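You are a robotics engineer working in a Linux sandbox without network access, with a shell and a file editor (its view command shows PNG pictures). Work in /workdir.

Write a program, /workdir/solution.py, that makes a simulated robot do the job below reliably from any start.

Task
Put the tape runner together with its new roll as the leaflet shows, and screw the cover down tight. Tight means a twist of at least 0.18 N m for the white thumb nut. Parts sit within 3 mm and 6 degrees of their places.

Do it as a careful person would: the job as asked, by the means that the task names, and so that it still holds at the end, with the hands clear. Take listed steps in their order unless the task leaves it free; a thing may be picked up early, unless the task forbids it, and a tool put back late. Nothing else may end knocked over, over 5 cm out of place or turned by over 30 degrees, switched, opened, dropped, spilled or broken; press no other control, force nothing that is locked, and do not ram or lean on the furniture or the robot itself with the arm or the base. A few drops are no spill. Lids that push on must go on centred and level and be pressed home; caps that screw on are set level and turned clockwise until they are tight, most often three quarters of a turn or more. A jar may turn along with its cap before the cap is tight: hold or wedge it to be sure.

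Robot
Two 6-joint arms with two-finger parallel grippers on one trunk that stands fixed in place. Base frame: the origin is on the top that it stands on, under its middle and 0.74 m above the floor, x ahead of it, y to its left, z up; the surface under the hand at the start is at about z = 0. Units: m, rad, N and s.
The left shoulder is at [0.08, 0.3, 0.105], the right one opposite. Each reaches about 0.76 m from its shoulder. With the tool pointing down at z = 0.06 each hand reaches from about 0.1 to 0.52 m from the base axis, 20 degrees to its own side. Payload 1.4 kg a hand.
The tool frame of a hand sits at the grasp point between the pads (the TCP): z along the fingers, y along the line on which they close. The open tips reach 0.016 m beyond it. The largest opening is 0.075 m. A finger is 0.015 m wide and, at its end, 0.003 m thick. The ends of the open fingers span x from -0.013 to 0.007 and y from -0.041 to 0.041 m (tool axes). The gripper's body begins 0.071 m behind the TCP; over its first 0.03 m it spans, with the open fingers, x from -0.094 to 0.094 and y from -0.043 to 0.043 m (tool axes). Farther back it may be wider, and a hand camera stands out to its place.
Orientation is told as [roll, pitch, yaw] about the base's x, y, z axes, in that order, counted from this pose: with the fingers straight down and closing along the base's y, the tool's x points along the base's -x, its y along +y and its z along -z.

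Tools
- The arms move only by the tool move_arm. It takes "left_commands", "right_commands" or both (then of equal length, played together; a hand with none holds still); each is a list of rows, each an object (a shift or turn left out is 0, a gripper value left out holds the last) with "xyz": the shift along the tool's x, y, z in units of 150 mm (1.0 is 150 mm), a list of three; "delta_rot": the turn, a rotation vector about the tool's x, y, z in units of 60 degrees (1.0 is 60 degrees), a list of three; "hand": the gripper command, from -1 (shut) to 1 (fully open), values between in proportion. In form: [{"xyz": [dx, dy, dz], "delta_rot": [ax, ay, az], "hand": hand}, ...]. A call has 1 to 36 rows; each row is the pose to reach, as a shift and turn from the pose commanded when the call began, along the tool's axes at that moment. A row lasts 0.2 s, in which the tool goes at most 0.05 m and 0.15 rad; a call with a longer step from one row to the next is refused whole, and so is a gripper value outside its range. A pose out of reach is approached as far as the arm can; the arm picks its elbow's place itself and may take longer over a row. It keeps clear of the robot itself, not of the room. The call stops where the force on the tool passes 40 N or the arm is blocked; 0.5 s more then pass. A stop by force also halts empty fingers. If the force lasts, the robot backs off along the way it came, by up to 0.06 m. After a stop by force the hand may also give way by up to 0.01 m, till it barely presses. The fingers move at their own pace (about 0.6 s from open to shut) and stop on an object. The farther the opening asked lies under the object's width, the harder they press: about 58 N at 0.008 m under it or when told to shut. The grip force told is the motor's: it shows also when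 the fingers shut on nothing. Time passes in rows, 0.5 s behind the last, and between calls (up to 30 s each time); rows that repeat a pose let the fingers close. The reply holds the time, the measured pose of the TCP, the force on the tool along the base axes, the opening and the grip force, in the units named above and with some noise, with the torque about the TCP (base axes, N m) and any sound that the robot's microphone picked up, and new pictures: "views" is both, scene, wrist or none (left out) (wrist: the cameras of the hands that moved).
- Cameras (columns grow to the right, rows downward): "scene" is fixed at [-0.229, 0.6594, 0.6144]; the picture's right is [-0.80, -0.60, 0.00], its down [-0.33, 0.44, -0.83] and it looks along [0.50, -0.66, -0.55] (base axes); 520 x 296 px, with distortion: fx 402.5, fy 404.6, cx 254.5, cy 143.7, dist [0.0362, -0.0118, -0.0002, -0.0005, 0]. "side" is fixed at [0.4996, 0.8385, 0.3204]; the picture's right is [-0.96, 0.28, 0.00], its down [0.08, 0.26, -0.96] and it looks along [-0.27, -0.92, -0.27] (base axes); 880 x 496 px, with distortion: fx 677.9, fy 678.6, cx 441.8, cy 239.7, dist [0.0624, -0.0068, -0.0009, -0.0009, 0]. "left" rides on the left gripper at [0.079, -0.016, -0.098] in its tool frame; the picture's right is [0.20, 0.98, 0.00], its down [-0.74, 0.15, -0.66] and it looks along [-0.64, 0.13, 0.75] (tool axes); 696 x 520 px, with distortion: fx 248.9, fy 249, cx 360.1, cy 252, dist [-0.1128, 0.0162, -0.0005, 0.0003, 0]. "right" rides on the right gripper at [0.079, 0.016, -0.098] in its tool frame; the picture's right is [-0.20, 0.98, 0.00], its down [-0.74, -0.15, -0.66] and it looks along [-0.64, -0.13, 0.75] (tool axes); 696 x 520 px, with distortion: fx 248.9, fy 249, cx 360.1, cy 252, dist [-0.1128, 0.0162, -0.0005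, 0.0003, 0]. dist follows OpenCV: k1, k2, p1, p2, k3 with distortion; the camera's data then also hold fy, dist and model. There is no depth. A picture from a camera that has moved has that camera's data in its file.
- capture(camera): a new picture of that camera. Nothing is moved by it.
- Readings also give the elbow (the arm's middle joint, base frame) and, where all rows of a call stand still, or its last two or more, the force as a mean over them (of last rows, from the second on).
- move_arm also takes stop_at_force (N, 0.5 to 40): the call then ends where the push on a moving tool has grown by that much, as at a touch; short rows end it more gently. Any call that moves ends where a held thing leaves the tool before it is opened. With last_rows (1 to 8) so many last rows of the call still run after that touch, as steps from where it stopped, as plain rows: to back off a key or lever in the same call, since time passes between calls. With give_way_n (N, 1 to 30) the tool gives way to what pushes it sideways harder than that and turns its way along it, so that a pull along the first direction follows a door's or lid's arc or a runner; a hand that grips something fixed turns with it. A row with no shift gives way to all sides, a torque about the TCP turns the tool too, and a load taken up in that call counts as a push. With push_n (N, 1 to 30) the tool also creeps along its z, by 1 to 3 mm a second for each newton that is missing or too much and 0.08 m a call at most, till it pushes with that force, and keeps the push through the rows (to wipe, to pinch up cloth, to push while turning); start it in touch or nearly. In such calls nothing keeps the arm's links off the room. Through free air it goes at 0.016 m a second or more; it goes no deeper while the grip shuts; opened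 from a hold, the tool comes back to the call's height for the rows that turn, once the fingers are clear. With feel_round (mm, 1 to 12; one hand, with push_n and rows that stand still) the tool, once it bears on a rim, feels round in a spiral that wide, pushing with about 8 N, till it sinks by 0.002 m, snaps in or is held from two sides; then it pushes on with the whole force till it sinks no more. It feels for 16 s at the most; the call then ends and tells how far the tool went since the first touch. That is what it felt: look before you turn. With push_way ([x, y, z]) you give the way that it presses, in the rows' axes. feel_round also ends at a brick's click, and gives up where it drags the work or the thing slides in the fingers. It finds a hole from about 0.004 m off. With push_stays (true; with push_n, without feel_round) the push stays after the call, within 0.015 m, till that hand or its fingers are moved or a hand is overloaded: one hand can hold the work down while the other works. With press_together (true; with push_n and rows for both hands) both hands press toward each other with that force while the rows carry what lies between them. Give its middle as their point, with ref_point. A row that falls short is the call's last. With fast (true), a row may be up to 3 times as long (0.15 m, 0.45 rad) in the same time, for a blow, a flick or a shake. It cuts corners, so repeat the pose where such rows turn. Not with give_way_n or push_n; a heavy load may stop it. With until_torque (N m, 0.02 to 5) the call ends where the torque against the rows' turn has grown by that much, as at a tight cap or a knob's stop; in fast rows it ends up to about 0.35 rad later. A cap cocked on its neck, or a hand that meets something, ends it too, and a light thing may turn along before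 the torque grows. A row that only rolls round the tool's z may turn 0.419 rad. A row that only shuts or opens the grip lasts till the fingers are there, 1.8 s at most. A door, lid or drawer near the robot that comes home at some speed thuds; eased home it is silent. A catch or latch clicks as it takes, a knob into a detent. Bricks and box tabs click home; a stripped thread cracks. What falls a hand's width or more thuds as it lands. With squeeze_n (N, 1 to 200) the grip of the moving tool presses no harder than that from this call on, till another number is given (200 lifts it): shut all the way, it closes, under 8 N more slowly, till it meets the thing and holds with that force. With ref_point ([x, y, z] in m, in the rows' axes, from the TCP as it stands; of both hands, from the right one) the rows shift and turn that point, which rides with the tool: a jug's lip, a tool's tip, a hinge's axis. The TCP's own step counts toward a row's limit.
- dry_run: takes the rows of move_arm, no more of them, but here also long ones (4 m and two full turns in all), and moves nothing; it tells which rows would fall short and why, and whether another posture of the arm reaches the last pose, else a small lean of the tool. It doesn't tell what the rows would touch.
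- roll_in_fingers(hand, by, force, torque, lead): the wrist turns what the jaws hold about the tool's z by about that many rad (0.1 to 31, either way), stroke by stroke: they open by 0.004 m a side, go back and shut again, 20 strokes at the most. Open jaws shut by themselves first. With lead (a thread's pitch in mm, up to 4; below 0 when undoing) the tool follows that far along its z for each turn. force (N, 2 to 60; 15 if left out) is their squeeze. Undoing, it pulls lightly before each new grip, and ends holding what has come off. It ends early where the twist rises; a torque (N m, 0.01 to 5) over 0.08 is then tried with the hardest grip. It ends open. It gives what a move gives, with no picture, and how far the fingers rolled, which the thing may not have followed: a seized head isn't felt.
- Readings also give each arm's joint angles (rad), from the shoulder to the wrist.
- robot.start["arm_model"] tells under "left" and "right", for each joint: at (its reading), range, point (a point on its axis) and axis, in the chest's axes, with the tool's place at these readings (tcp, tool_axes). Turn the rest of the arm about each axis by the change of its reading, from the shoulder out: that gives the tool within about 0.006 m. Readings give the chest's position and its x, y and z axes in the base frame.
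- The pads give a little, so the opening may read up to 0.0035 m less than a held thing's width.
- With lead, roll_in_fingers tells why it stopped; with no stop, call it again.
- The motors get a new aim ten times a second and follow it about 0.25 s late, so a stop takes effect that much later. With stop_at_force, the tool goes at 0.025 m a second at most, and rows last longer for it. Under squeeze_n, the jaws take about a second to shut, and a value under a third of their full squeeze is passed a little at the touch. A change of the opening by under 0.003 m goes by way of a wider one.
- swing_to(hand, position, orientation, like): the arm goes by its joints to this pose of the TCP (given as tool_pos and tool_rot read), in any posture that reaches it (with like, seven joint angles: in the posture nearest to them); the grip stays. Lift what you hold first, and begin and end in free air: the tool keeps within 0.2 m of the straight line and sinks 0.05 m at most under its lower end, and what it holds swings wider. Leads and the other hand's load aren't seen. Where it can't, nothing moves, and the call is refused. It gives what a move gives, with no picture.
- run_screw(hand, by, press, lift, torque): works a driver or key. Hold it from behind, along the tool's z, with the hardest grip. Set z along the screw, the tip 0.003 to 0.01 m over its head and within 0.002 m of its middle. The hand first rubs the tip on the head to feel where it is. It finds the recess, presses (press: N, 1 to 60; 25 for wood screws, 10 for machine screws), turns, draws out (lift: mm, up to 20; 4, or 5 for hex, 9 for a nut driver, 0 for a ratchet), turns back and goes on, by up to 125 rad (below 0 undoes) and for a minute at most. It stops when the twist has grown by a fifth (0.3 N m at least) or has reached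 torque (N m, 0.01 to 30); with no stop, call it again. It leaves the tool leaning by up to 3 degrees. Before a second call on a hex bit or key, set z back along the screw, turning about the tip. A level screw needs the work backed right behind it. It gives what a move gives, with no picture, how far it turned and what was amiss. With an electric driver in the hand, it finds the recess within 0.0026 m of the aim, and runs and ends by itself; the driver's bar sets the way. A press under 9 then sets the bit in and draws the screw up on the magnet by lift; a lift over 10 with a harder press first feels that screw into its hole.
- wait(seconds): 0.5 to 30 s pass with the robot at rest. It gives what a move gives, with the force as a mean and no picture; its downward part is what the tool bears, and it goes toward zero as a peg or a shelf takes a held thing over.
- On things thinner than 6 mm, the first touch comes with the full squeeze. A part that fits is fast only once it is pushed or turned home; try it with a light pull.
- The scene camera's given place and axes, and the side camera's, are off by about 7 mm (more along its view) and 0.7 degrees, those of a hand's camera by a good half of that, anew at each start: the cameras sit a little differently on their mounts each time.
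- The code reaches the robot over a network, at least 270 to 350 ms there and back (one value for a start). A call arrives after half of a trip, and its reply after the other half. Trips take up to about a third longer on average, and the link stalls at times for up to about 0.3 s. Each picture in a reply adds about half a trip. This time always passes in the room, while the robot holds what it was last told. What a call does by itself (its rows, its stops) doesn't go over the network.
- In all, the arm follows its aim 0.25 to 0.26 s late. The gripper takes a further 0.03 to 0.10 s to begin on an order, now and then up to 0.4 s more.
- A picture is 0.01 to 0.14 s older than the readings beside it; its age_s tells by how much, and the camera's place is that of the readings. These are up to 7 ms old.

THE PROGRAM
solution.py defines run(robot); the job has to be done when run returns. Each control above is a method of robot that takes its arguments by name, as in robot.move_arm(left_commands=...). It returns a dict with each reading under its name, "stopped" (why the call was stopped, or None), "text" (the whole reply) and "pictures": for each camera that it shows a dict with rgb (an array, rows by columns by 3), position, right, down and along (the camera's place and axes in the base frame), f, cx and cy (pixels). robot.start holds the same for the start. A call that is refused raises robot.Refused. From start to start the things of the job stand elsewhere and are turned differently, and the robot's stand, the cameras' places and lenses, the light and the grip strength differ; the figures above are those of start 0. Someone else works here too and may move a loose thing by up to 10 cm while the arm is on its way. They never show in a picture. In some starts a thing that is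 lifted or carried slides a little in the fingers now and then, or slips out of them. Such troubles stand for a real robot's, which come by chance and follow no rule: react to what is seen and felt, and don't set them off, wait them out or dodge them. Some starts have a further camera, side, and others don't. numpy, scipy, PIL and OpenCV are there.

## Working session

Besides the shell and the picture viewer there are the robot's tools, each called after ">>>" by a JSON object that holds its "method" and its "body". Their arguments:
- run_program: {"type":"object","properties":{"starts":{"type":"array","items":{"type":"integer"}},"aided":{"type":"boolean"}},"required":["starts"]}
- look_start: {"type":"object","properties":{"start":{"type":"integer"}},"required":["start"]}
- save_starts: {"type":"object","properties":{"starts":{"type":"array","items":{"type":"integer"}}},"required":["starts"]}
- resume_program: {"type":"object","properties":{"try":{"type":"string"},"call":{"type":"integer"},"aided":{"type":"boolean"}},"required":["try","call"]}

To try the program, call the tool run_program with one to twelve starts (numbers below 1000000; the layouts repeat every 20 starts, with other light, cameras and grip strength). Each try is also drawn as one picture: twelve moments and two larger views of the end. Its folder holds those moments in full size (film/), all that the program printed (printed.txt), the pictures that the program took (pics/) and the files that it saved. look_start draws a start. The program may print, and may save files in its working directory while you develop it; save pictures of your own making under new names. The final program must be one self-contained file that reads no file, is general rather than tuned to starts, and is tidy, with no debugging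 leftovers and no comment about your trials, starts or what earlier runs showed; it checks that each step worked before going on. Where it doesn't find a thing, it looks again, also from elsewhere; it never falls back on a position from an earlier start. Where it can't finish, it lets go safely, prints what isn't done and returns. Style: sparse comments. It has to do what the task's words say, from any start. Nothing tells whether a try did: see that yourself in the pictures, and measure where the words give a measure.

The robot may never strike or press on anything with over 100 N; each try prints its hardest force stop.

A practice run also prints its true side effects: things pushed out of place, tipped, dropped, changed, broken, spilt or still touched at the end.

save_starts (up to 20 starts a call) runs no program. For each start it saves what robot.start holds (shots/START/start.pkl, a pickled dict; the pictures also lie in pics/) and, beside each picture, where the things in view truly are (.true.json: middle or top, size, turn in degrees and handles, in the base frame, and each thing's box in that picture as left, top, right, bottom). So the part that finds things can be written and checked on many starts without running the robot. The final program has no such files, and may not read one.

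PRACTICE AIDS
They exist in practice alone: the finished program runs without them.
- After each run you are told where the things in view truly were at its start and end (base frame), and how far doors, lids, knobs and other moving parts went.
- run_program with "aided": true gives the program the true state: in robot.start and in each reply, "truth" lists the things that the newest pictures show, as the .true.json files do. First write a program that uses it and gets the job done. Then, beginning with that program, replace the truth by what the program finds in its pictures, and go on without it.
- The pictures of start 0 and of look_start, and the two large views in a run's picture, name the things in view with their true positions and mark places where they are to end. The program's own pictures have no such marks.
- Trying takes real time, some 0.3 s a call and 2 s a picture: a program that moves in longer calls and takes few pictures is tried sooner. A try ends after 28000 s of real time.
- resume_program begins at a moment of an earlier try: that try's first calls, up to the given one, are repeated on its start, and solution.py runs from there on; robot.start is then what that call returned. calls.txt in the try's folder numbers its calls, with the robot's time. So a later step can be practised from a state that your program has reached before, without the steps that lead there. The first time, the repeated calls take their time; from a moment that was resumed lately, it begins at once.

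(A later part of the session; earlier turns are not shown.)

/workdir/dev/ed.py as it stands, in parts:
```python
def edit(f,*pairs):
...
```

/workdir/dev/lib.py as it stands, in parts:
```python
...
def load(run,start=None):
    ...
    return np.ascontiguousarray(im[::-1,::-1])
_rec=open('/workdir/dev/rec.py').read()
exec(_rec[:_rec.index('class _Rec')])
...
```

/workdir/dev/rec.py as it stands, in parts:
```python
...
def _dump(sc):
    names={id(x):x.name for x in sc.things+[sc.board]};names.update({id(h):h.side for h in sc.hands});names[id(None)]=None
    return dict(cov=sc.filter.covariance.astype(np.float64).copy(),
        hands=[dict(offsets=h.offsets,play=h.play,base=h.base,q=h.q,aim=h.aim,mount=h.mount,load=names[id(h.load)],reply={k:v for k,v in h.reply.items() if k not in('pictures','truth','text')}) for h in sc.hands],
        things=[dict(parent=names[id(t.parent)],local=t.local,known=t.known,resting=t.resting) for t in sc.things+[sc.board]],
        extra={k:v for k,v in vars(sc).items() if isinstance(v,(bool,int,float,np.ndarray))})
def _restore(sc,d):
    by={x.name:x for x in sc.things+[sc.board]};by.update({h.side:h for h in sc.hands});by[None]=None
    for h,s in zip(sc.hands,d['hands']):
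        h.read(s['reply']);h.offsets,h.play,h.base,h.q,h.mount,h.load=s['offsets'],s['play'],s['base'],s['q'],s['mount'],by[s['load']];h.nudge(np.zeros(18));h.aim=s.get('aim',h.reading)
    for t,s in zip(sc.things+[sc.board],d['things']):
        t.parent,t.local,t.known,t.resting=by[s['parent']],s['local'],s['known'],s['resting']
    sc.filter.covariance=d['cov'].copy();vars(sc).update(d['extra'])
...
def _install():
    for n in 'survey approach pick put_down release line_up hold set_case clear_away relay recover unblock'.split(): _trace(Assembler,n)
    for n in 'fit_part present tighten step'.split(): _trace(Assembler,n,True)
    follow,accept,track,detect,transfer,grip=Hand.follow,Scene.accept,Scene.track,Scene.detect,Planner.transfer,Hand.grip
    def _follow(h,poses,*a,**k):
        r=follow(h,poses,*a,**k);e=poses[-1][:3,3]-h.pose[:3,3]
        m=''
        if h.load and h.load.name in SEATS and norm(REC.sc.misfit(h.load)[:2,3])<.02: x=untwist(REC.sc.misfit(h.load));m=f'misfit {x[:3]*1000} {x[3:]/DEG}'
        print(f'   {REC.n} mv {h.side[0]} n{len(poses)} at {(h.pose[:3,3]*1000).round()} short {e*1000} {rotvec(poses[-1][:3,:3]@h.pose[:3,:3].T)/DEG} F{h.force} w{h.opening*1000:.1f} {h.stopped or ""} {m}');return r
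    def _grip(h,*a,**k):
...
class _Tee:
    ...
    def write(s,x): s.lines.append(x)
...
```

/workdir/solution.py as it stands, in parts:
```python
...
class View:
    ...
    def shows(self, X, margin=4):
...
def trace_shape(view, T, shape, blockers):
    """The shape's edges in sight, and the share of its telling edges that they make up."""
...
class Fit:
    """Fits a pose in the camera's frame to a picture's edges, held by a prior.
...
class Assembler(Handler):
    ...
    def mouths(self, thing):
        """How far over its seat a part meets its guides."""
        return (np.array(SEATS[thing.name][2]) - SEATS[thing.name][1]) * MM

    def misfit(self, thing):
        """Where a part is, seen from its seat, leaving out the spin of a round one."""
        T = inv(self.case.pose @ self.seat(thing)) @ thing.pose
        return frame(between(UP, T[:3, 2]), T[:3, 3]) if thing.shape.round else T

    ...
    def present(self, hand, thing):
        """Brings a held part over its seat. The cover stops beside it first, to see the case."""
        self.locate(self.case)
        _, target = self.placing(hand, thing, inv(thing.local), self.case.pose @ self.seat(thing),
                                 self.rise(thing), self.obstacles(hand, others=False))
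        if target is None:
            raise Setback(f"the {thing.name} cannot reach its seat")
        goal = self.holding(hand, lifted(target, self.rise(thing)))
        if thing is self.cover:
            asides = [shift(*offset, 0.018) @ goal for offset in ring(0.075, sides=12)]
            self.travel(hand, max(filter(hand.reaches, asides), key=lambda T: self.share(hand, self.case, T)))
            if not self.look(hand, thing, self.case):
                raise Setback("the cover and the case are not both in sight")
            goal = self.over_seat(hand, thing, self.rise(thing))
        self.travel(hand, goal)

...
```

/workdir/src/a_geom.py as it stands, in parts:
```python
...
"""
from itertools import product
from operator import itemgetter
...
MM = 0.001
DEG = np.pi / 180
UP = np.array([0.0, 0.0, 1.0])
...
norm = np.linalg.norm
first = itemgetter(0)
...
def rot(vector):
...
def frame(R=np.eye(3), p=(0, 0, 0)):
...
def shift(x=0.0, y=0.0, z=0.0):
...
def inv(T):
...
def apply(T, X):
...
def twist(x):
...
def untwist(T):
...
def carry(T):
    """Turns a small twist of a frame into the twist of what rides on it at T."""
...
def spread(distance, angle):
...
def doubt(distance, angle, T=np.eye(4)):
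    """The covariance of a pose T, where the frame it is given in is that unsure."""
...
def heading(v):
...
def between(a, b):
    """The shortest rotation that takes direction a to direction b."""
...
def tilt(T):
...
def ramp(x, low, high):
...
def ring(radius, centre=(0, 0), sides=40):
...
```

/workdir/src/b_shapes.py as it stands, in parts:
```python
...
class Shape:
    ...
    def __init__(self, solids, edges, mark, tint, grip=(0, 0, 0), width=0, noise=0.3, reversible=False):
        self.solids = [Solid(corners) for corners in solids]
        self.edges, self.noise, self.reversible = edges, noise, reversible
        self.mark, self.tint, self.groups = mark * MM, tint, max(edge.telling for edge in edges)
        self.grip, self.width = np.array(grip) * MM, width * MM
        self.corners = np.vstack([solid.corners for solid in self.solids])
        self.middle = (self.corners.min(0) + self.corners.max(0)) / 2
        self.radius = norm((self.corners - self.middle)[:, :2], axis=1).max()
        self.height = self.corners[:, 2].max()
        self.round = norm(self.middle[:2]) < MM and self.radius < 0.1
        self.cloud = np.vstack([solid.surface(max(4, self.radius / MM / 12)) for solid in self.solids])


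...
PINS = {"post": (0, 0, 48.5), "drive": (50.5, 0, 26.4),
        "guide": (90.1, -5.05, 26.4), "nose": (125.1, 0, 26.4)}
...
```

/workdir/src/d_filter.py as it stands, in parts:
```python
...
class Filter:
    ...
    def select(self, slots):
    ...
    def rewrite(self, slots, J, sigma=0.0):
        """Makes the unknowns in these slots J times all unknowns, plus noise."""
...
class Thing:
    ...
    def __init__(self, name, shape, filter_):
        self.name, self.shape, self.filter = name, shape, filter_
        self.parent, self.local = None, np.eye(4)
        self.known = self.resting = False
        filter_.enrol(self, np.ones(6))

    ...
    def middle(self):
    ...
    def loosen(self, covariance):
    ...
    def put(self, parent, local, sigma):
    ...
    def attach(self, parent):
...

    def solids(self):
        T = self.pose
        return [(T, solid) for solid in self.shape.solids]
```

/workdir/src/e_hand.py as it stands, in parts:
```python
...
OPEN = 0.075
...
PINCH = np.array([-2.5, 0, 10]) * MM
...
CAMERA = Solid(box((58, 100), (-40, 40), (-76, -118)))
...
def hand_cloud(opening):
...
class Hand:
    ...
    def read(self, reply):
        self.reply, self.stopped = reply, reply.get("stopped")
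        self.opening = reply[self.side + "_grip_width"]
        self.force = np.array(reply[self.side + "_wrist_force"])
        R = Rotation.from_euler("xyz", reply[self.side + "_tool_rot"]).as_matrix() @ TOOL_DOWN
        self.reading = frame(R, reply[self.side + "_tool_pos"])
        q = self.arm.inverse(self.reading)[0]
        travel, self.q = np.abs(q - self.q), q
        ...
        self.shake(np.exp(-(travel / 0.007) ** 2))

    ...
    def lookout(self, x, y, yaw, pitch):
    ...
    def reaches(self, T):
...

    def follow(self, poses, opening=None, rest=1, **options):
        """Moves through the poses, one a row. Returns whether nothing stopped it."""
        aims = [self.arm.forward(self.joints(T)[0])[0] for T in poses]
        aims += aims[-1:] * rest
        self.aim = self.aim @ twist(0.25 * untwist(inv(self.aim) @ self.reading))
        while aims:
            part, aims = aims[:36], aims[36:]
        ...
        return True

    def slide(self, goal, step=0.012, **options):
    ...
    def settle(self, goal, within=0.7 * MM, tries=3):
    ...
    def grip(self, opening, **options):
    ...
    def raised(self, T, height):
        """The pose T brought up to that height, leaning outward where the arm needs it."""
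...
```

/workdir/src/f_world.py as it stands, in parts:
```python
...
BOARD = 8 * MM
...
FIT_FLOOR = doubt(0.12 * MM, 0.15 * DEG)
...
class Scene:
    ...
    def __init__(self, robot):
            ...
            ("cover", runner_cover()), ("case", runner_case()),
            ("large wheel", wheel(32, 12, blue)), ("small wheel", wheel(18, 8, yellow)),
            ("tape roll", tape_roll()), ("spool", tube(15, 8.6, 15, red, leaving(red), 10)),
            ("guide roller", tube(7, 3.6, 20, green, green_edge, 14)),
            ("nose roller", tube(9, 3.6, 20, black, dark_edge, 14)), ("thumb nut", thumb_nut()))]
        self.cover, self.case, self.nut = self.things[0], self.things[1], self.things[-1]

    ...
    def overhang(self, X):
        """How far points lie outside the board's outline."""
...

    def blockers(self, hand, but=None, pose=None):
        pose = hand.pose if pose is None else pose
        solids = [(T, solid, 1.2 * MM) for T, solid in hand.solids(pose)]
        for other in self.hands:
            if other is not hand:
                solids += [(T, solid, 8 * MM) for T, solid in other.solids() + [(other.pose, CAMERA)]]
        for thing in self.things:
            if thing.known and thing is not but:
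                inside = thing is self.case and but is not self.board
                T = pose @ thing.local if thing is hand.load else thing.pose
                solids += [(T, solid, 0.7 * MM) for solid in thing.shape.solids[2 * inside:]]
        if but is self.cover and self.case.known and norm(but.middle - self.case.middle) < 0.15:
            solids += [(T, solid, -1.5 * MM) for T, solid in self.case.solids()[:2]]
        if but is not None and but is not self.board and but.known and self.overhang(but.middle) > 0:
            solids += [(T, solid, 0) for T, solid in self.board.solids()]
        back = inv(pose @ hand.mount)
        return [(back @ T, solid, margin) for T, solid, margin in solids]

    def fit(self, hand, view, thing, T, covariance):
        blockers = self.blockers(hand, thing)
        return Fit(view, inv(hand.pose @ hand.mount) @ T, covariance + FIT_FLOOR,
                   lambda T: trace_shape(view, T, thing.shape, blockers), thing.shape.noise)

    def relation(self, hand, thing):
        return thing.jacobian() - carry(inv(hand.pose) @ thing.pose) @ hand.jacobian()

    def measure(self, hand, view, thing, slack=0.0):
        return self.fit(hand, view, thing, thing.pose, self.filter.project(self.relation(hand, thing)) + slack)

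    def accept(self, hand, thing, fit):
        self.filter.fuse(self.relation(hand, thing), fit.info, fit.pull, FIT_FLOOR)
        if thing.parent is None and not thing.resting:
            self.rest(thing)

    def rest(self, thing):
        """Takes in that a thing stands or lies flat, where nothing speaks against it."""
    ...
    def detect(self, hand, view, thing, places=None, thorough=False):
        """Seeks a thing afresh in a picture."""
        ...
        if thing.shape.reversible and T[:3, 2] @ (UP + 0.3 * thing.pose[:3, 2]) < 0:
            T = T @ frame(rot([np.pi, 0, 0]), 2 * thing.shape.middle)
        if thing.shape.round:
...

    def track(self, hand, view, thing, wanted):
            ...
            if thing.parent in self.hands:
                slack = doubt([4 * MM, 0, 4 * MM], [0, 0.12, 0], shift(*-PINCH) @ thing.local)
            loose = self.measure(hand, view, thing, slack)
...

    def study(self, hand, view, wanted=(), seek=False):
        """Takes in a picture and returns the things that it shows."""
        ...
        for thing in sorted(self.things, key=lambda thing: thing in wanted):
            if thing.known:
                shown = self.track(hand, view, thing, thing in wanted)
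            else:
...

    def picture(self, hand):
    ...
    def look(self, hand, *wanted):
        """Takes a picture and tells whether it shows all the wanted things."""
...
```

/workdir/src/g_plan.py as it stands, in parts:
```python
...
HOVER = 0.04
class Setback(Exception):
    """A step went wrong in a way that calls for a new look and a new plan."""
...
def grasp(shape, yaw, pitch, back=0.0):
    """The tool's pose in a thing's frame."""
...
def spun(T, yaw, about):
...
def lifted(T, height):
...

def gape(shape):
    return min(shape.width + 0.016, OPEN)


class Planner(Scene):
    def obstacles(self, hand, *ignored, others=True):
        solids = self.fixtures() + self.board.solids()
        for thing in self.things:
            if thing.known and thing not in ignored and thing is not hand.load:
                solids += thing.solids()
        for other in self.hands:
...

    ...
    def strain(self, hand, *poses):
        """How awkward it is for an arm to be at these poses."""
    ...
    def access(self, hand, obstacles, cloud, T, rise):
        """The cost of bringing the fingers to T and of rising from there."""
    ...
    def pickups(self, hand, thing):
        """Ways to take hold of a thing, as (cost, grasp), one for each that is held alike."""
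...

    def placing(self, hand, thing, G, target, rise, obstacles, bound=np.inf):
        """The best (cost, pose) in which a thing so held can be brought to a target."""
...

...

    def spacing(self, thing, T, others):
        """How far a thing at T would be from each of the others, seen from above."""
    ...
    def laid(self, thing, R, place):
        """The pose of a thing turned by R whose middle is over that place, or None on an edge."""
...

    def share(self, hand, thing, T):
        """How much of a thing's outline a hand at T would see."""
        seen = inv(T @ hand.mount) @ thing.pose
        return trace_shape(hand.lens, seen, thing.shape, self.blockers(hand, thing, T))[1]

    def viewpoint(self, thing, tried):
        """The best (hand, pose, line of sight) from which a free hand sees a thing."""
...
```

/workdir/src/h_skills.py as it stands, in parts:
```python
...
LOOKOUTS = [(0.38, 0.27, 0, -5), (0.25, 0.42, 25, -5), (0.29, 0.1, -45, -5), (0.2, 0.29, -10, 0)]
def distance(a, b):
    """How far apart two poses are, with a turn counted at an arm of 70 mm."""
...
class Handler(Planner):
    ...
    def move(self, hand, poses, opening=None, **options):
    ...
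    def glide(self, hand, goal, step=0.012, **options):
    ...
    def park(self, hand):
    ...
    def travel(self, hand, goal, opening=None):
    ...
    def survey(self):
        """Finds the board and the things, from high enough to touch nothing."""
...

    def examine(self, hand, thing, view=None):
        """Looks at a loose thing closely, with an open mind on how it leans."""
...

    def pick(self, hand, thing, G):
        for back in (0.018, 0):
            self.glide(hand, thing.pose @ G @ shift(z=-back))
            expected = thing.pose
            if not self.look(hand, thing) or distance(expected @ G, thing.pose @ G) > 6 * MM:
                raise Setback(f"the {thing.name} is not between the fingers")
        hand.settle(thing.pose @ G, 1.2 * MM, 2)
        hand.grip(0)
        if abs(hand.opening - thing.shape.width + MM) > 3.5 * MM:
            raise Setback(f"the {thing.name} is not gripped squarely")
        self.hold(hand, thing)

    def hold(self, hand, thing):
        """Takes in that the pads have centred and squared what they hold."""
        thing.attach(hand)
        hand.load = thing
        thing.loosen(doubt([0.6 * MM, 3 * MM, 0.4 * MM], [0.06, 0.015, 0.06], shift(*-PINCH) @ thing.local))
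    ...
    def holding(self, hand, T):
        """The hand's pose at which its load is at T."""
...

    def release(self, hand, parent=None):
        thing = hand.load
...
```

```bash
cd /workdir
python - <<'E'
exec(open('dev/ed.py').read())
edit('d_filter.py','self.known = self.resting = False','self.known = self.resting = self.stale = False',
'''    def solids(self):
        T = self.pose''','''    def flip(self):
        """Takes the other end of a reversible thing for its foot."""
        self.local = self.local @ self.shape.flip
        self.filter.rewrite(self.slots, carry(self.shape.flip) @ self.filter.select(self.slots))

    def rides(self, other):
        return self.parent is other or isinstance(self.parent, Thing) and self.parent.rides(other)

    def solids(self):
        T = self.pose''')
edit('b_shapes.py','''        self.height = self.corners[:, 2].max()
''','''        self.flip = frame(rot([np.pi, 0, 0]), 2 * self.middle)
''')
edit('e_hand.py','''        self.force = np.array(reply[self.side + "_wrist_force"])
''','''        self.force, self.torque = (np.array(reply[self.side + key]) for key in ("_wrist_force", "_torque"))
''',
'''    def follow(self, poses, opening=None, rest=1, **options):
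        """Moves through the poses, one a row. Returns whether nothing stopped it."""
''','''    def follow(self, poses, opening=None, rest=1, pressing=False, **options):
        """Moves through the poses, one a row. Returns whether nothing stopped it.

        Unless it is pressing on something, it makes up for part of the joints' sag.
        """
''',
'''        self.aim = self.aim @ twist(0.25 * untwist(inv(self.aim) @ self.reading))
''','''        self.aim = self.aim @ twist(0.25 * (not pressing) * untwist(inv(self.aim) @ self.reading))
''')
between('f_world.py','    def blockers(self','    def relation(','''    def blockers(self, hand, but=None, pose=None):
        """What may hide a thing from a hand's camera, as (pose in the camera's frame, solid, margin)."""
        pose = hand.pose if pose is None else pose
        solids = [(T, solid, 1.2 * MM) for T, solid in hand.solids(pose)]
        for other in self.hands:
            if other is not hand:
                solids += [(T, solid, 8 * MM) for T, solid in other.solids() + [(other.pose, CAMERA)]]
        for thing in self.things:
            if thing.known and thing is not but and not (but and thing.rides(but)):
                inside = thing is self.case and but is not self.board
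                T = pose @ thing.local if thing is hand.load else thing.pose
                solids += [(T, solid, 0.7 * MM) for solid in thing.shape.solids[2 * inside:]]
        if but is self.cover and self.case.parent is None and norm(but.middle - self.case.middle) < 0.15:
            solids += [(T, solid, -1.5 * MM) for T, solid in self.case.solids()[:2]]
        if but is not None and but is not self.board and but.known and self.overhang(but.middle) > 0:
            solids += [(T, solid, 0) for T, solid in self.board.solids()]
        back = inv(pose @ hand.mount)
        return [(back @ T, solid, margin) for T, solid, margin in solids]

    def tracer(self, hand, view, thing, pose=None):
        """Gives a thing's edges in sight for a pose in the camera's frame, with all that rides on it."""
        blockers, riders = self.blockers(hand, thing, pose), []
        for other in self.things:
            if other.rides(thing) and (thing is not self.cover or other is self.nut):
                riders += [(inv(thing.pose) @ T, solid, 0.7 * MM) for T, solid in other.solids()]
        if self.case.parent is thing:
            riders += [(self.case.local, solid, -1.5 * MM) for solid in self.case.shape.solids[:2]]
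        return lambda T: trace_shape(view, T, thing.shape, blockers + [(T @ X, *rest) for X, *rest in riders])

    def fit(self, hand, view, thing, T, covariance):
        return Fit(view, inv(hand.pose @ hand.mount) @ T, covariance + FIT_FLOOR,
                   self.tracer(hand, view, thing), thing.shape.noise)

''')
edit('f_world.py','''        if thing.parent is None and not thing.resting:
            self.rest(thing)
''','''        thing.stale = False
        if thing.parent is None and not thing.resting and not self.on_case(thing):
            self.rest(thing)

    def on_case(self, thing):
        place = apply(inv(self.case.pose), thing.middle) * [1, 1, 0] + 2 * MM * UP
        return thing is not self.case and self.case.known and self.case.shape.solids[0].depth(place) < 0
''',
'T = T @ frame(rot([np.pi, 0, 0]), 2 * thing.shape.middle)','T = T @ thing.shape.flip',
'slack = doubt([4 * MM, 0, 4 * MM], [0, 0.12, 0], shift(*-PINCH) @ thing.local)','slack = doubt([4 * MM, 0, 4 * MM], [0, 0.12, 0.02], shift(*-PINCH) @ thing.local)',
'''            if thing.known:
                shown = self.track''','''            if thing is self.case and thing.parent is self.cover:
                continue
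            if thing.known:
                shown = self.track''')
between('g_plan.py','    def placing(','    def spacing(','''    def placing(self, hand, thing, G, targets, rise, bound=np.inf):
        """The best (cost, pose) to which a thing so held can be brought.

        The targets are (cost, function from the grasp to a pose or None), cheapest first.
        """
        obstacles = self.obstacles(hand, thing, others=False)
        cloud, best = hand_cloud(min(thing.shape.width + 0.01, OPEN)), (bound, None)
        for extra, target in targets:
            aim = target(G) if extra < best[0] else None
            if aim is None:
                continue
            spins = range(24 if thing.shape.round and tilt(aim) < 60 * DEG else 1)
            poses = [spun(aim, k * 15 * DEG, apply(aim, thing.shape.middle)) for k in spins]
            for least, T in sorted(((self.strain(hand, T @ G, lifted(T @ G, rise)), T) for T in poses), key=first):
                if extra + least >= best[0]:
                    break
                best = min(best, (extra + self.access(hand, obstacles, cloud, T @ G, rise), T), key=first)
        return best

    def transfer(self, thing, targets, rise):
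        """The best (cost, hand, grasp, pose) to bring a thing to one of the targets."""
        best = (np.inf, None, None, None)
        for hand in self.hands:
            way = 2 * min(norm(hand.pose[:3, 3] - thing.middle), 0.2)
            for cost, G in self.pickups(hand, thing):
                more, T = self.placing(hand, thing, G, targets, rise, best[0] - cost - way)
                if T is not None:
                    best = (cost + way + more, hand, G, T)
        return best

    def loose(self, but=None):
        return [thing for thing in self.things if thing.known and thing.parent is None and thing is not but]

''')
edit('g_plan.py','''    def share(self, hand, thing, T):
        """How much of a thing's outline a hand at T would see."""
        seen = inv(T @ hand.mount) @ thing.pose
        return trace_shape(hand.lens, seen, thing.shape, self.blockers(hand, thing, T))[1]
''','''    def reach(self, points):
        return cdist(np.reshape(points, (-1, 3))[:, :2], [hand.arm.waist[:2] for hand in self.hands])

    def siting(self, T):
        """How ill the case would lie for the work on it."""
        pins = apply(T, np.array(list(PINS.values())) * MM)
        reach = self.reach(pins)
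        if self.overhang(pins).max() > -0.012 or self.overhang(pins[0]) > -0.025 or tilt(T) > 1.5 * DEG:
            return np.inf
        return (4 * ramp(reach[0].min(), 0.37, 0.45) + 2 * ramp(reach.max(0), 0.42, 0.54).sum()
                + 4 * ramp(pins[:, 0].min(), 0.22, 0.14))

    def sites(self):
        """Places for the case, as (cost, pose, things in the way), the best first."""
        others, found = self.loose(self.case), []
        outlines = self.outlines(others)
        for yaw, x, y in product(np.arange(18) * 20 * DEG, np.arange(0.22, 0.4, 0.015), np.arange(-0.12, 0.15, 0.02)):
            T = self.laid(self.case, rot(UP * yaw), (x, y))
            if T is not None and self.siting(T) < 1.2:
                gaps = np.array(self.spacing(self.case, T, outlines))
                cost = self.siting(T) + 0.4 * (1 - T[:3, 0] @ self.cover.pose[:3, 0])
                cost += np.where(gaps < 0.012, 4, np.exp(-gaps / 0.025)).sum()
                found.append((cost, T, [thing for thing, gap in zip(others, gaps) if gap < 0.012]))
        return sorted(found, key=first)

    def stood(self, thing, place, G):
        """The pose in which to let go of a round thing so that it ends up standing."""
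        lean = max(slant(G) - 36 * DEG, 0)
        return self.laid(thing, rot(G[:3, 1] * lean), place) if lean < 27 * DEG else None

    def spots(self, thing):
        """Targets at which to put a thing down clear of the others and well in reach."""
        turns = [(0, np.eye(3))]
        if not thing.shape.round:
            turns = [(0.4 * (1 - np.cos(a)), rot(UP * (heading(self.case.pose[:, 0]) + a)))
                     for a in np.arange(12) * 30 * DEG]
        outlines, places = self.outlines(self.loose(thing)) + self.reserved, []
        for (cost, R), x, y in product(turns, np.arange(0.16, 0.46, 0.025), np.arange(-0.3, 0.45, 0.025)):
            T, reach = self.laid(thing, R, (x, y)), self.reach((x, y, 0))
            gaps = np.array(self.spacing(thing, T, outlines) if T is not None else [0])
            if (gaps > 0.018).all():
                cost += 2 * np.exp(-gaps / 0.03).sum() + 2 * ramp(reach.min(), 0.36, 0.46)
                cost += 2 * ramp(reach.min(), 0.26, 0.16) + ramp(x, 0.22, 0.14) + norm(thing.middle[:2] - (x, y))
                places.append((cost, T, (x, y)))
        places = sorted(places, key=first)
        places = places[:6] + places[6::max(4, len(places) // 12)]
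        if not thing.shape.round:
            return [(cost, lambda G, T=T: T) for cost, T, _ in places]
        targets = [(cost, partial(self.stood, thing, place)) for cost, _, place in places]
        # What lies on its side can be stood up only when it lies across an arm's reach.
        axis = thing.pose[:3, 2]
        for (cost, _, place), side in product(places, (-1, 1)) if abs(axis[2]) < 0.6 else ():
            waist = self.hands[self.reach((*place, 0)).argmin()].arm.waist
            yaw = heading(place - waist[:2]) + side * 90 * DEG - heading(axis)
            R = rot(UP * yaw) @ between(axis, axis * [1, 1, 0]) @ thing.pose[:3, :3]
            targets.append((cost + 6, lambda G, T=self.laid(thing, R, place): T))
        return sorted(targets, key=first)

    def share(self, hand, thing, T):
        """How much of a thing's outline a hand at T would see."""
        return self.tracer(hand, hand.lens, thing, T)(inv(T @ hand.mount) @ thing.pose)[1]
''',
'''def gape(shape):''','''def slant(G):
    """The angle between a grasp and the held thing's axis."""
    return np.arccos(np.clip(-G[2, 2], -1, 1))


def gape(shape):''',
'''class Planner(Scene):
''','''class Planner(Scene):
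    def __init__(self, robot):
        super().__init__(robot)
        self.reserved = []

''',
'''            if thing.known and thing not in ignored and thing is not hand.load:''','''            if thing.known and thing not in ignored and thing is not hand.load and not thing.rides(hand):''')
edit('a_geom.py','from itertools import product','from functools import partial\nfrom itertools import product')
E
python - <<'E'
exec(open('/workdir/dev/ed.py').read())
between('h_skills.py','    def examine(','    def pick(','''    def examine(self, hand, thing):
        """Looks at a loose thing closely, with an open mind on how it leans."""
        view = self.picture(hand)
        thing.stale = thing not in self.study(hand, view, [thing])
        if not thing.stale and thing.shape.round and not thing.resting and not self.on_case(thing):
            self.detect(hand, view, thing, [shift(*thing.middle - thing.shape.middle)], thorough=True)
        return not thing.stale

    def locate(self, thing):
        """Looks for a missing thing where it was last, and then all over the table."""
        tried = []
        while thing.local[:3, 3].any() and len(tried) < 3 and (thing.stale or not thing.known):
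            hand, pose, way = self.viewpoint(thing, tried)
            if hand is None:
                break
            tried.append(way)
            self.travel(hand, pose)
            self.examine(hand, thing)
        thing.known &= not thing.stale
        for hand, place in product(self.hands, LOOKOUTS):
            if not thing.known and not hand.load and hand.reaches(hand.lookout(*place)):
                self.travel(hand, hand.lookout(*place), OPEN)
                self.study(hand, self.picture(hand), seek=True)
        if not thing.known:
            raise Setback(f"the {thing.name} is not to be found")

    def plan(self, thing, targets, rise):
        """The best transfer, taking either end of a lying tube for its foot."""
        best = self.transfer(thing, targets(), rise)
        if thing.shape.reversible and tilt(thing.pose) > 60 * DEG:
            thing.flip()
            other = self.transfer(thing, targets(), rise)
            if other[0] < best[0]:
                return other
            thing.flip()
        return best

    def take(self, thing, targets, rise=0.02):
        """Picks up a thing so that it can go to one of the targets. Returns whether there was a way."""
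        for _ in range(4):
            self.locate(thing)
            _, hand, G, _ = self.plan(thing, targets, rise)
            if hand is None:
                return False
            expected = thing.pose @ G
            self.travel(hand, expected @ shift(z=-HOVER), gape(thing.shape))
            if self.examine(hand, thing) and distance(expected, thing.pose @ G) < 8 * MM:
                self.pick(hand, thing, G)
                return True
        raise Setback(f"the {thing.name} is not where it seemed")

''')
between('h_skills.py','    def pick(','    def hold(','''    def pick(self, hand, thing, G):
        for back in (0.018, 0):
            self.glide(hand, thing.pose @ G @ shift(z=-back))
            expected = thing.pose @ G
            thing.stale = not self.look(hand, thing)
            if thing.stale or distance(expected, thing.pose @ G) > 6 * MM:
                raise Setback(f"the {thing.name} is not between the fingers")
        hand.settle(thing.pose @ G, 1.2 * MM, 2)
        hand.grip(0)
        if abs(hand.opening - thing.shape.width + 1.5 * MM) > 3 * MM:
            hand.grip(gape(thing.shape))
            thing.stale = True
            raise Setback(f"the {thing.name} is not gripped squarely")
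        self.hold(hand, thing)

''')
between('h_skills.py','    def release(',None,'''    def release(self, hand, covariance):
        thing, hand.load = hand.load, None
        thing.attach(None)
        thing.loosen(covariance)
        thing.stale = True
        hand.grip(min(thing.shape.width + 0.01, OPEN))

    def withdraw(self, hand):
        for length in np.array([1, 0.75, 0.5, 0.25]) * HOVER:
            if hand.reaches(hand.pose @ shift(z=-length)):
                return self.glide(hand, hand.pose @ shift(z=-length))

    def put_down(self, hand, targets):
        """Puts what a hand holds at one of the targets. Returns whether there was a way."""
        thing = hand.load
        _, T = self.placing(hand, thing, inv(thing.local), targets, 0.02)
        if T is None:
            return False
        self.travel(hand, self.holding(hand, lifted(T, 0.012)))
        self.look(hand, thing)
        self.glide(hand, self.holding(hand, lifted(T, -MM)), 0.004, rest=2)
        self.release(hand, doubt(2 * MM, 0.04))
        if thing.shape.round and 3 * DEG < tilt(T) < 45 * DEG:
            thing.put(None, self.laid(thing, np.eye(3), thing.middle[:2]), spread(3 * MM, 0.05))
        self.withdraw(hand)
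        self.examine(hand, thing)
        return True

    def recover(self):
        """Takes stock of the grips after a setback and lifts the hands out of harm's way."""
        for hand in self.hands:
            thing = hand.load
            if thing:
                hand.grip(0)
            if thing and hand.opening < thing.shape.width - 4.5 * MM:
                print(f"The {thing.name} has slipped out.")
                self.release(hand, doubt(0.01, 0.1))
                thing.put(None, lifted(thing.pose, BOARD - thing.pose[2, 3]), spread(0.01, 0.1))
                thing.known = False
            for height in (0.1, 0.085, 0.07):
                up = hand.raised(hand.pose, height)
                if up is not None:
                    hand.slide(up, 0.008)
                    break
''')
E
cat > src/i_job.py <<'E'


# ---------------------------------------------------------------- the job

# In the leaflet's order: the pin that a part goes on, the height of its seat, and
# the heights of its foot at which it meets something that guides it (mm).
SEATS = {"small wheel": ("drive", 5.2, [26.4]), "large wheel": ("post", 5.2, [48.5]),
         "spool": ("drive", 9.2, [30.2]), "tape roll": ("post", 9.2, [48.5, 30.2]),
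         "guide roller": ("guide", 4.6, [26.4]), "nose roller": ("nose", 4.6, [26.4]),
         "cover": ("post", 5.2, [20.5, 9]), "thumb nut": ("post", 41.4, [48.5])}
THREAD = 5.5 * MM
TIGHT = 0.28


class Assembler(Handler):
    def __init__(self, robot):
        super().__init__(robot)
        self.parts = [next(t for t in self.things if t.name == name) for name in SEATS]
        self.fitted, self.misses, self.tight = 0, 0, False

    @property
    def base(self):
        """What shows of the runner."""
        return self.cover if self.case.parent is self.cover else self.case

    def seat(self, part):
        pin, height, _ = SEATS[part.name]
        return self.case.pose @ shift(*np.array([*PINS[pin][:2], height]) * MM)

    def mouths(self, part):
        """How far over its seat a part meets its guides."""
        return (np.array(SEATS[part.name][2]) - SEATS[part.name][1]) * MM

    def rise(self, part):
        return max(self.mouths(part)[0] + 0.008, 0.033 * (part is self.cover))

    def seating(self, part):
        return [(0, lambda G: self.seat(part) if slant(G) < 27 * DEG else None)]

    def misfit(self, part):
        """Where a part is, seen from its seat, leaving out the spin of a round one."""
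        T = inv(self.seat(part)) @ part.pose
        return frame(between(UP, T[:3, 2]), T[:3, 3]) if part.shape.round else T

    def seated(self, part):
        error = untwist(self.misfit(part))
        most = (3.5 * MM, 1.9 * MM, 3 * DEG) if part is self.cover else (2.5 * MM, 2.5 * MM, 6 * DEG)
        return norm(error[:2]) < most[0] and -8 * MM < error[2] < most[1] and norm(error[3:]) < most[2]

    def over_seat(self, hand, height, offset=(0, 0)):
        part, seat = hand.load, self.seat(hand.load)
        return self.holding(hand, seat @ shift(*offset, height) @ inv(self.misfit(part)) @ inv(seat) @ part.pose)

    def sight(self, hand, base):
        """Measures a held part against what it goes on, as far as that shows."""
        seen = self.study(hand, self.picture(hand), [hand.load, base])
        for thing in {hand.load, base} - seen - {None}:
            thing.stale = True
            raise Setback(f"the {thing.name} is not in sight")

    def nudge(self, hand, height, offset=(0, 0), step=0.004):
        self.glide(hand, self.over_seat(hand, height, offset), step, rest=2)
        self.sight(hand, None if hand.load is self.cover else self.base)

    def line_up(self, hand, height):
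        ends = np.array([PINS["post"], PINS["nose"]]) * MM * [hand.load is self.cover, 0, 0]
        for tries in range(4):
            T = self.misfit(hand.load)
            if (norm((apply(T, ends) - ends)[:, :2], axis=1).max() < (0.8 + 0.15 * tries) * MM
                    and T[2, 3] < height + 4 * MM and tilt(T) < 1.5 * DEG):
                return
            self.nudge(hand, height)

    def thread(self, hand):
        """Lowers a part onto its pin, feeling a little to the sides where it does not go."""
        part = hand.load
        for mouth in self.mouths(part):
            depth = max(mouth - 7 * MM, -MM)
            for offset in [(0, 0), (0, 0), *ring(1.2 * MM, sides=5)[[0, 2, 4, 1, 3]]]:
                self.line_up(hand, mouth + 3 * MM)
                self.nudge(hand, depth, offset, 0.002)
                if self.misfit(part)[2, 3] < (mouth + max(depth, 0)) / 2:
                    break
                self.nudge(hand, mouth + 4 * MM)
            else:
                raise Setback(f"the {part.name} does not go on")
        self.glide(hand, self.over_seat(hand, -0.5 * MM), 0.002, rest=2)

    def present(self, hand, target):
        """Brings a held part over its seat. The cover stops beside it first, to see the case."""
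        part = hand.load
        goal = self.holding(hand, lifted(target, self.rise(part)))
        if part is self.cover:
            asides = filter(hand.reaches, [shift(*offset, 0.018) @ goal for offset in ring(0.075, sides=12)])
            self.travel(hand, max(asides, key=lambda T: self.share(hand, self.case, T), default=goal))
            self.sight(hand, self.case)
            goal = self.over_seat(hand, self.rise(part))
        self.travel(hand, goal)
        self.sight(hand, None if part is self.cover else self.base)
        if norm(self.misfit(part)[:2, 3]) > 0.012:
            raise Setback("the runner has moved")

    def fit_part(self, hand):
        """Puts a held part on. Returns whether there was a way."""
        part = hand.load
        self.locate(self.base)
        _, target = self.placing(hand, part, inv(part.local), self.seating(part), self.rise(part))
        if target is None:
            return False
        self.present(hand, target)
        self.thread(hand)
        self.release(hand, doubt([0.7 * MM, 0.7 * MM, 2 * MM], [0.03, 0.03, 0.01]))
        self.withdraw(hand)
        self.study(hand, self.picture(hand), [part, self.base])
        return True

    def clear(self, point, possible, but=None):
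        """Picks up the neighbour of a point without which a step is possible, or else the nearest."""
        near = [t for t in self.loose(but) if t is not self.base and norm(t.middle - point) < 0.13 + t.shape.radius]
        near.sort(key=lambda thing: norm(thing.middle - point) - thing.shape.radius)
        for thing in near[::-1]:
            thing.known = False
            near.insert(0, thing) if possible() else None
            thing.known = True
        for thing in near:
            self.reserved = self.outlines([thing])
            if self.take(thing, partial(self.spots, thing)):
                return
        raise Setback("there is no way to get on")

    def free_sites(self):
        return [(cost, lambda G, T=T: T) for cost, T, blockers in self.sites() if not blockers][:60]

    def take_case(self):
        sites = self.sites()
        if sites and sites[0][2]:
            self.case.local, lying = sites[0][1], self.case.local
            self.reserved, self.case.local = self.outlines([self.case]), lying
            if any(self.take(thing, partial(self.spots, thing)) for thing in sites[0][2]):
                return
        if not self.take(self.case, self.free_sites):
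            self.clear(self.case.middle, lambda: self.plan(self.case, self.free_sites, 0.02)[1])

    def take_part(self, part):
        """Picks up a part for its seat, or to lay it handier, or picks up what is in the way."""
        def room():
            return any(self.placing(hand, part, grasp(part.shape, yaw, pitch), self.seating(part),
                                    self.rise(part))[1] is not None
                       for pitch, yaw, hand in product((0, -16 * DEG), (0, np.pi), self.hands))

        if self.take(part, partial(self.seating, part), self.rise(part)):
            return
        if not room():
            self.clear(self.seat(part)[:3, 3], room, part)
        elif not self.take(part, partial(self.spots, part)):
            self.clear(part.middle, lambda: any(self.pickups(hand, part) for hand in self.hands), part)

    def strokes(self):
        """The hand for the nut, and its grasps along the longest clockwise stroke."""
        best, centre = (0, None, []), shift(*self.nut.pose[:3, 3])
        for pitch, hand in product((0, -8, -16, -24), self.hands):
            obstacles, cloud = self.obstacles(hand, self.nut, others=False), hand_cloud(gape(self.nut.shape))
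            radial, run = heading(self.nut.middle - hand.arm.waist), []
            for yaw in radial + np.arange(75, -76, -7.5) * DEG:
                G = grasp(self.nut.shape, yaw, pitch * DEG, 1.5 * MM)
                cost = self.access(hand, obstacles, cloud, centre @ G, -0.012)
                run = run + [(cost, G)] if cost < np.inf else []
                merit = len(run) > 6 and len(run) / (1 - pitch / 8) - np.mean([cost for cost, _ in run])
                if merit > best[0]:
                    best = merit, hand, [G for _, G in run[:len(run) - (len(run) - 1) % 4]]
        if best[1] is None:
            raise Setback("the thumb nut is out of reach")
        return best[1:]

    def grip_nut(self, hand, G):
        """Takes hold of the nut on its post. Returns the frame about whose z it turns."""
        for _ in range(2):
            if not self.look(hand, self.nut, self.cover) and self.nut.stale:
                raise Setback("the thumb nut is not in sight")
            goal = shift(*self.nut.pose[:3, 3]) @ G
            near = distance(hand.pose, goal) < 5 * MM
            hand.settle(goal, MM, 2)
            if near:
                break
        hand.grip(0)
        if abs(hand.opening - self.nut.shape.width + MM) > 3 * MM:
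            self.leave_nut(hand)
            raise Setback("the thumb nut is not gripped squarely")
        return shift(*self.nut.pose[:2, 3], (hand.pose @ inv(G))[2, 3])

    def leave_nut(self, hand):
        hand.follow([hand.pose], pressing=True)
        hand.grip(gape(self.nut.shape))
        self.cover.loosen(doubt([1.5 * MM, 1.5 * MM, 0], [0, 0, 0.04]))
        self.nut.loosen(doubt([0.2 * MM, 0.2 * MM, 0.6 * MM], [0.01, 0.01, 0]))
        self.nut.stale = self.cover.stale = True

    def snug(self, hand, axis, grasps, running):
        """Turns on in small steps, pressing the runner down. Returns whether the twist got tight."""
        for k, G in enumerate(grasps[:9]):
            if not hand.follow([lifted(axis, -(7 + k / 2) * MM) @ G], rest=3, pressing=True):
                return False
            if k and hand.torque[2] - running > TIGHT:
                print(f"The thumb nut takes {hand.torque[2] - running:.2f} N m more than in running down.")
                return True
        return False

    def tighten(self):
        """Runs the nut down stroke by stroke, pressing so that the runner does not turn along."""
        self.locate(self.cover)
        hand, grasps = self.strokes()
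        running, press, seized = [0.06], 4 * MM, False
        self.travel(hand, shift(*self.nut.pose[:3, 3]) @ grasps[0] @ shift(z=-0.02), gape(self.nut.shape))
        for _ in range(int(9 * 48 / len(grasps))):
            axis, before = self.grip_nut(hand, grasps[0]), self.cover.pose
            if seized:
                self.tight = self.snug(hand, axis, grasps, np.median(running))
                seized = False
            else:
                seized = not hand.follow([lifted(axis, -press) @ G for G in grasps[:1] + grasps], until_torque=0.16)
                running += [hand.torque[2]] * (not seized)
            self.leave_nut(hand)
            if self.tight:
                break
            done = np.argmin([distance(hand.pose, axis @ G) for G in grasps])
            self.move(hand, [axis @ G for G in grasps[done::-1]], rest=2)
        self.withdraw(hand)
        seen = self.look(hand, self.nut, self.cover)
        self.tight &= seen and self.misfit(self.nut)[2, 3] < 2.5 * MM - THREAD
        if not self.tight:
            raise Setback("the thumb nut is not seen to be down and tight")

    def step(self):
        """Does the next thing that the job needs."""
        hand = next((hand for hand in self.hands if hand.load), None)
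        part = self.parts[self.fitted] if self.fitted < len(self.parts) else None
        if not hand:
            self.misses = 0
            self.locate(self.base)
        sited = self.fitted > 0 or self.case.parent is None and self.siting(self.case.pose) < 2
        if hand:
            self.misses += 1
            if not (hand.load is part and sited and self.misses < 4 and self.fit_part(hand)
                    or hand.load is self.case and self.put_down(hand, self.free_sites())
                    or self.put_down(hand, self.spots(hand.load))):
                raise Setback(f"there is no place for the {hand.load.name}")
            self.reserved = []
        elif not sited:
            self.take_case()
        elif part:
            self.locate(part)
            if not self.seated(part):
                return self.take_part(part)
            self.case.attach(part) if part is self.cover else part.attach(self.case)
            self.fitted += 1
        else:
            self.tighten()

    def stand_clear(self):
        for hand in self.hands:
            if hand.load and not self.put_down(hand, self.spots(hand.load)):
                continue
            self.park(hand)
E
cat > src/z_run.py <<'E'


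def run(robot):
    job = Assembler(robot)
    job.survey()
    setbacks = 0
    for _ in range(70):
        try:
            job.step()
        except (Setback, robot.Refused) as setback:
            print(f"Setback: {setback}.")
            setbacks += 1
            job.recover()
        if job.tight or setbacks > 6:
            break
    job.stand_clear()
    if job.tight:
        print("The tape runner is put together and its cover is screwed down tight.")
    else:
        left = [part.name for part in job.parts[job.fitted:]]
        print("Not done:", ", ".join(left + ["tightening the thumb nut"]))
E
python - <<'E'
s=open('/workdir/dev/rec.py').read()
s=s.replace("'survey approach pick put_down release line_up hold set_case clear_away relay recover unblock'","'survey take pick put_down release line_up hold take_case take_part clear recover snug stand_clear'")
s=s.replace("known=t.known,resting=t.resting)","known=t.known,resting=t.resting,stale=t.stale)").replace("s['known'],s['resting']","s['known'],s['resting'];t.stale=s.get('stale',False)")
s=s.replace("isinstance(v,(bool,int,float,np.ndarray))})","isinstance(v,(bool,int,float,np.bool_,np.ndarray)) or k=='reserved'})")
s=s.replace("""F{h.force} w{h.opening*1000:.1f} {h.stopped or ""} {m}')""","""F{h.force} T{h.torque[2]:.2f} w{h.opening*1000:.1f} {(h.stopped or "")[:110]} {h.reply.get("sound") or ""} {m}')""")
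open('/workdir/dev/rec.py','w').write(s)
E
dev/build.sh dev; python -m pyflakes solution.py 2>&1 | head
```

```text
2087 solution.py
python3.13: No module named pyflakes
```

>>> {"method": "run_program", "body": {"starts": [40], "aided": true}}

```text
start 40: the program ran to its end; ended at 767 s after 416 calls; force stops 0; side effects: none; picture: runs/019_start40/film.png
truly, at the start (base frame, m): tape runner case middle [0.28, 0.048, 0.033], turned -90.0 degrees; large drive wheel middle [0.424, 0.046, 0.021], turned -133.0 degrees; small drive wheel middle [0.459, 0.333, 0.021], turned -79.0 degrees; new tape roll middle [0.21, 0.296, 0.016], turned 146.0 degrees; red winding spool middle [0.384, 0.203, 0.016], turned -56.0 degrees; black nose roller middle [0.195, -0.03, 0.018], turned 76.0 degrees; green guide roller middle [0.16, -0.185, 0.01], turned -94.0 degrees; tape runner cover middle [0.366, -0.196, 0.031], turned -122.0 degrees; white thumb nut middle [0.229, -0.09, 0.015], turned 99.0 degrees; runner project board middle [0.32, 0.04, 0.004], turned -90.0 degrees; leaflet middle [0.586, 0.045, 0.133], turned -90.0 degrees
truly, at the end (base frame, m): tape runner case middle [0.287, 0.033, 0.033], turned -120.0 degrees; large drive wheel middle [0.265, -0.004, 0.026], turned -179.0 degrees; small drive wheel middle [0.291, 0.039, 0.026], turned -94.0 degrees; new tape roll middle [0.265, -0.005, 0.026], turned 12.0 degrees; red winding spool middle [0.29, 0.038, 0.026], turned -118.0 degrees; black nose roller middle [0.328, 0.103, 0.023], turned 31.0 degrees; green guide roller middle [0.315, 0.07, 0.023], turned -67.0 degrees; tape runner cover middle [0.287, 0.032, 0.035], turned -120.0 degrees; white thumb nut middle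 [0.265, -0.005, 0.051], turned 86.0 degrees; runner project board middle [0.32, 0.041, 0.004], turned -90.0 degrees
Setback: the guide roller is not between the fingers.
Setback: the thumb nut is not seen to be down and tight.
The thumb nut takes 0.34 N m more than in running down.
The tape runner is put together and its cover is screwed down tight.
calls 416 pics 112 cpu 45
```

```bash
cd /workdir; grep -v '^   [0-9]' runs/019_start40/trace.txt | cut -c1-200 | head -120
```

```text
#0 survey
#8 step
#8 take_part small wheel
#8 take small wheel . 0.0292
   plan small wheel cost1.2 left pitch 0->-0 yaw -61->-46 to [279.  55.  13.] 0.3s
#10 pick left small wheel [-1.  2. 27.]
#17 hold left small wheel
#17 step
#17 fit_part left
#17 present left [279.  56.  13.]
#19 line_up left 0.0242
#24 release left .
#27 step
#27 step
#27 take_part large wheel
#27 take large wheel . 0.0513
   plan large wheel cost1.2 left pitch -8->-8 yaw -37->-52 to [277.   6.  13.] 0.7s
#29 pick left large wheel [-3.  2. 27.]
#34 hold left large wheel
#34 step
#34 fit_part left
#34 present left [277.   6.  13.]
#36 line_up left 0.0463
#41 release left .
#44 step
#44 step
#44 take_part spool
#44 take spool . 0.0290
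   plan spool cost1.2 left pitch -0->-0 yaw -9->-55 to [277.  57.  18.] 0.5s
#46 pick left spool [-2.  0. 20.]
#51 hold left spool
#51 step
#51 fit_part left
#51 present left [277.  57.  17.]
#53 line_up left 0.0240
#58 release left .
#61 step
#61 step
#61 take_part tape roll
#61 take tape roll . 0.0473
   plan tape roll cost1.4 left pitch -0->-0 yaw 56->-49 to [276.   6.  18.] 0.3s
#63 pick left tape roll [-1. -2. 20.]
#68 hold left tape roll
#68 step
#68 fit_part left
#68 present left [275.   7.  17.]
#70 line_up left 0.0423
#74 line_up left 0.0240
#80 line_up left 0.0240
#83 release left .
#86 step
#86 step
#86 take_part guide roller
#86 take guide roller . 0.0298
   plan guide roller cost1.8 right pitch -8->-8 yaw 0->60 to [280.  97.  13.] 0.5s
#89 pick right guide roller [-4.  0. 24.]
Setback: the guide roller is not between the fingers.
#93 recover
#95 step
#95 take_part guide roller
#95 take guide roller . 0.0298
   plan guide roller cost1.5 right pitch 1->-8 yaw -6->69 to [281.  97.  13.] 0.5s
#97 pick right guide roller [-4.  0. 24.]
#103 hold right guide roller
#103 step
#103 fit_part right
#103 put_down right .
#106 release right .
#109 step
#109 take_part guide roller
#109 take guide roller . 0.0298
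   plan guide roller cost1.2 right pitch -8->-8 yaw 46->60 to [281.  97.  13.] 1.1s
#111 pick right guide roller [-4. -0. 24.]
#118 hold right guide roller
#118 step
#118 fit_part right
#118 put_down right .
#121 release right .
#124 step
#124 take_part guide roller
#124 take guide roller . 0.0298
   plan guide roller cost1.2 right pitch -8->-8 yaw 47->62 to [281.  97.  13.] 1.1s
#126 pick right guide roller [-4. -0. 24.]
#131 hold right guide roller
#131 step
#131 fit_part right
#131 present right [280.  97.  13.]
#133 line_up right 0.0248
#142 release right .
#145 step
#145 step
#145 take_part nose roller
#145 take nose roller . 0.0298
   plan nose roller cost1.1 left pitch 0->-0 yaw -68->-68 to [275. 132.  13.] 1.2s
#148 pick left nose roller [-1.  2. 24.]
#155 hold left nose roller
#155 step
#155 fit_part left
#155 present left [275. 132.  13.]
#157 line_up left 0.0248
#162 release left .
#165 step
#165 step
#165 take_part cover
#165 take cover . 0.0330
   plan cover cost1.7 right pitch -8->-8 yaw 58->90 to [275.   7.  13.] 0.0s
#168 pick right cover [61.  0. 52.]
#175 hold right cover
#175 step
#175 fit_part right
#175 present right [275.   7.  13.]
#179 line_up right 0.0183
#187 line_up right 0.0068
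#190 release right .
#193 step
#193 step
#195 take_part thumb nut
#195 take thumb nut . 0.0151
   plan thumb nut cost1.5 right pitch -8->-0 yaw 13->117 to [275.   7.  50.] 1.0s
   plan thumb nut cost1.0 right pitch -0->0 yaw 51->111 to [275.   7.  50.] 1.3s
```

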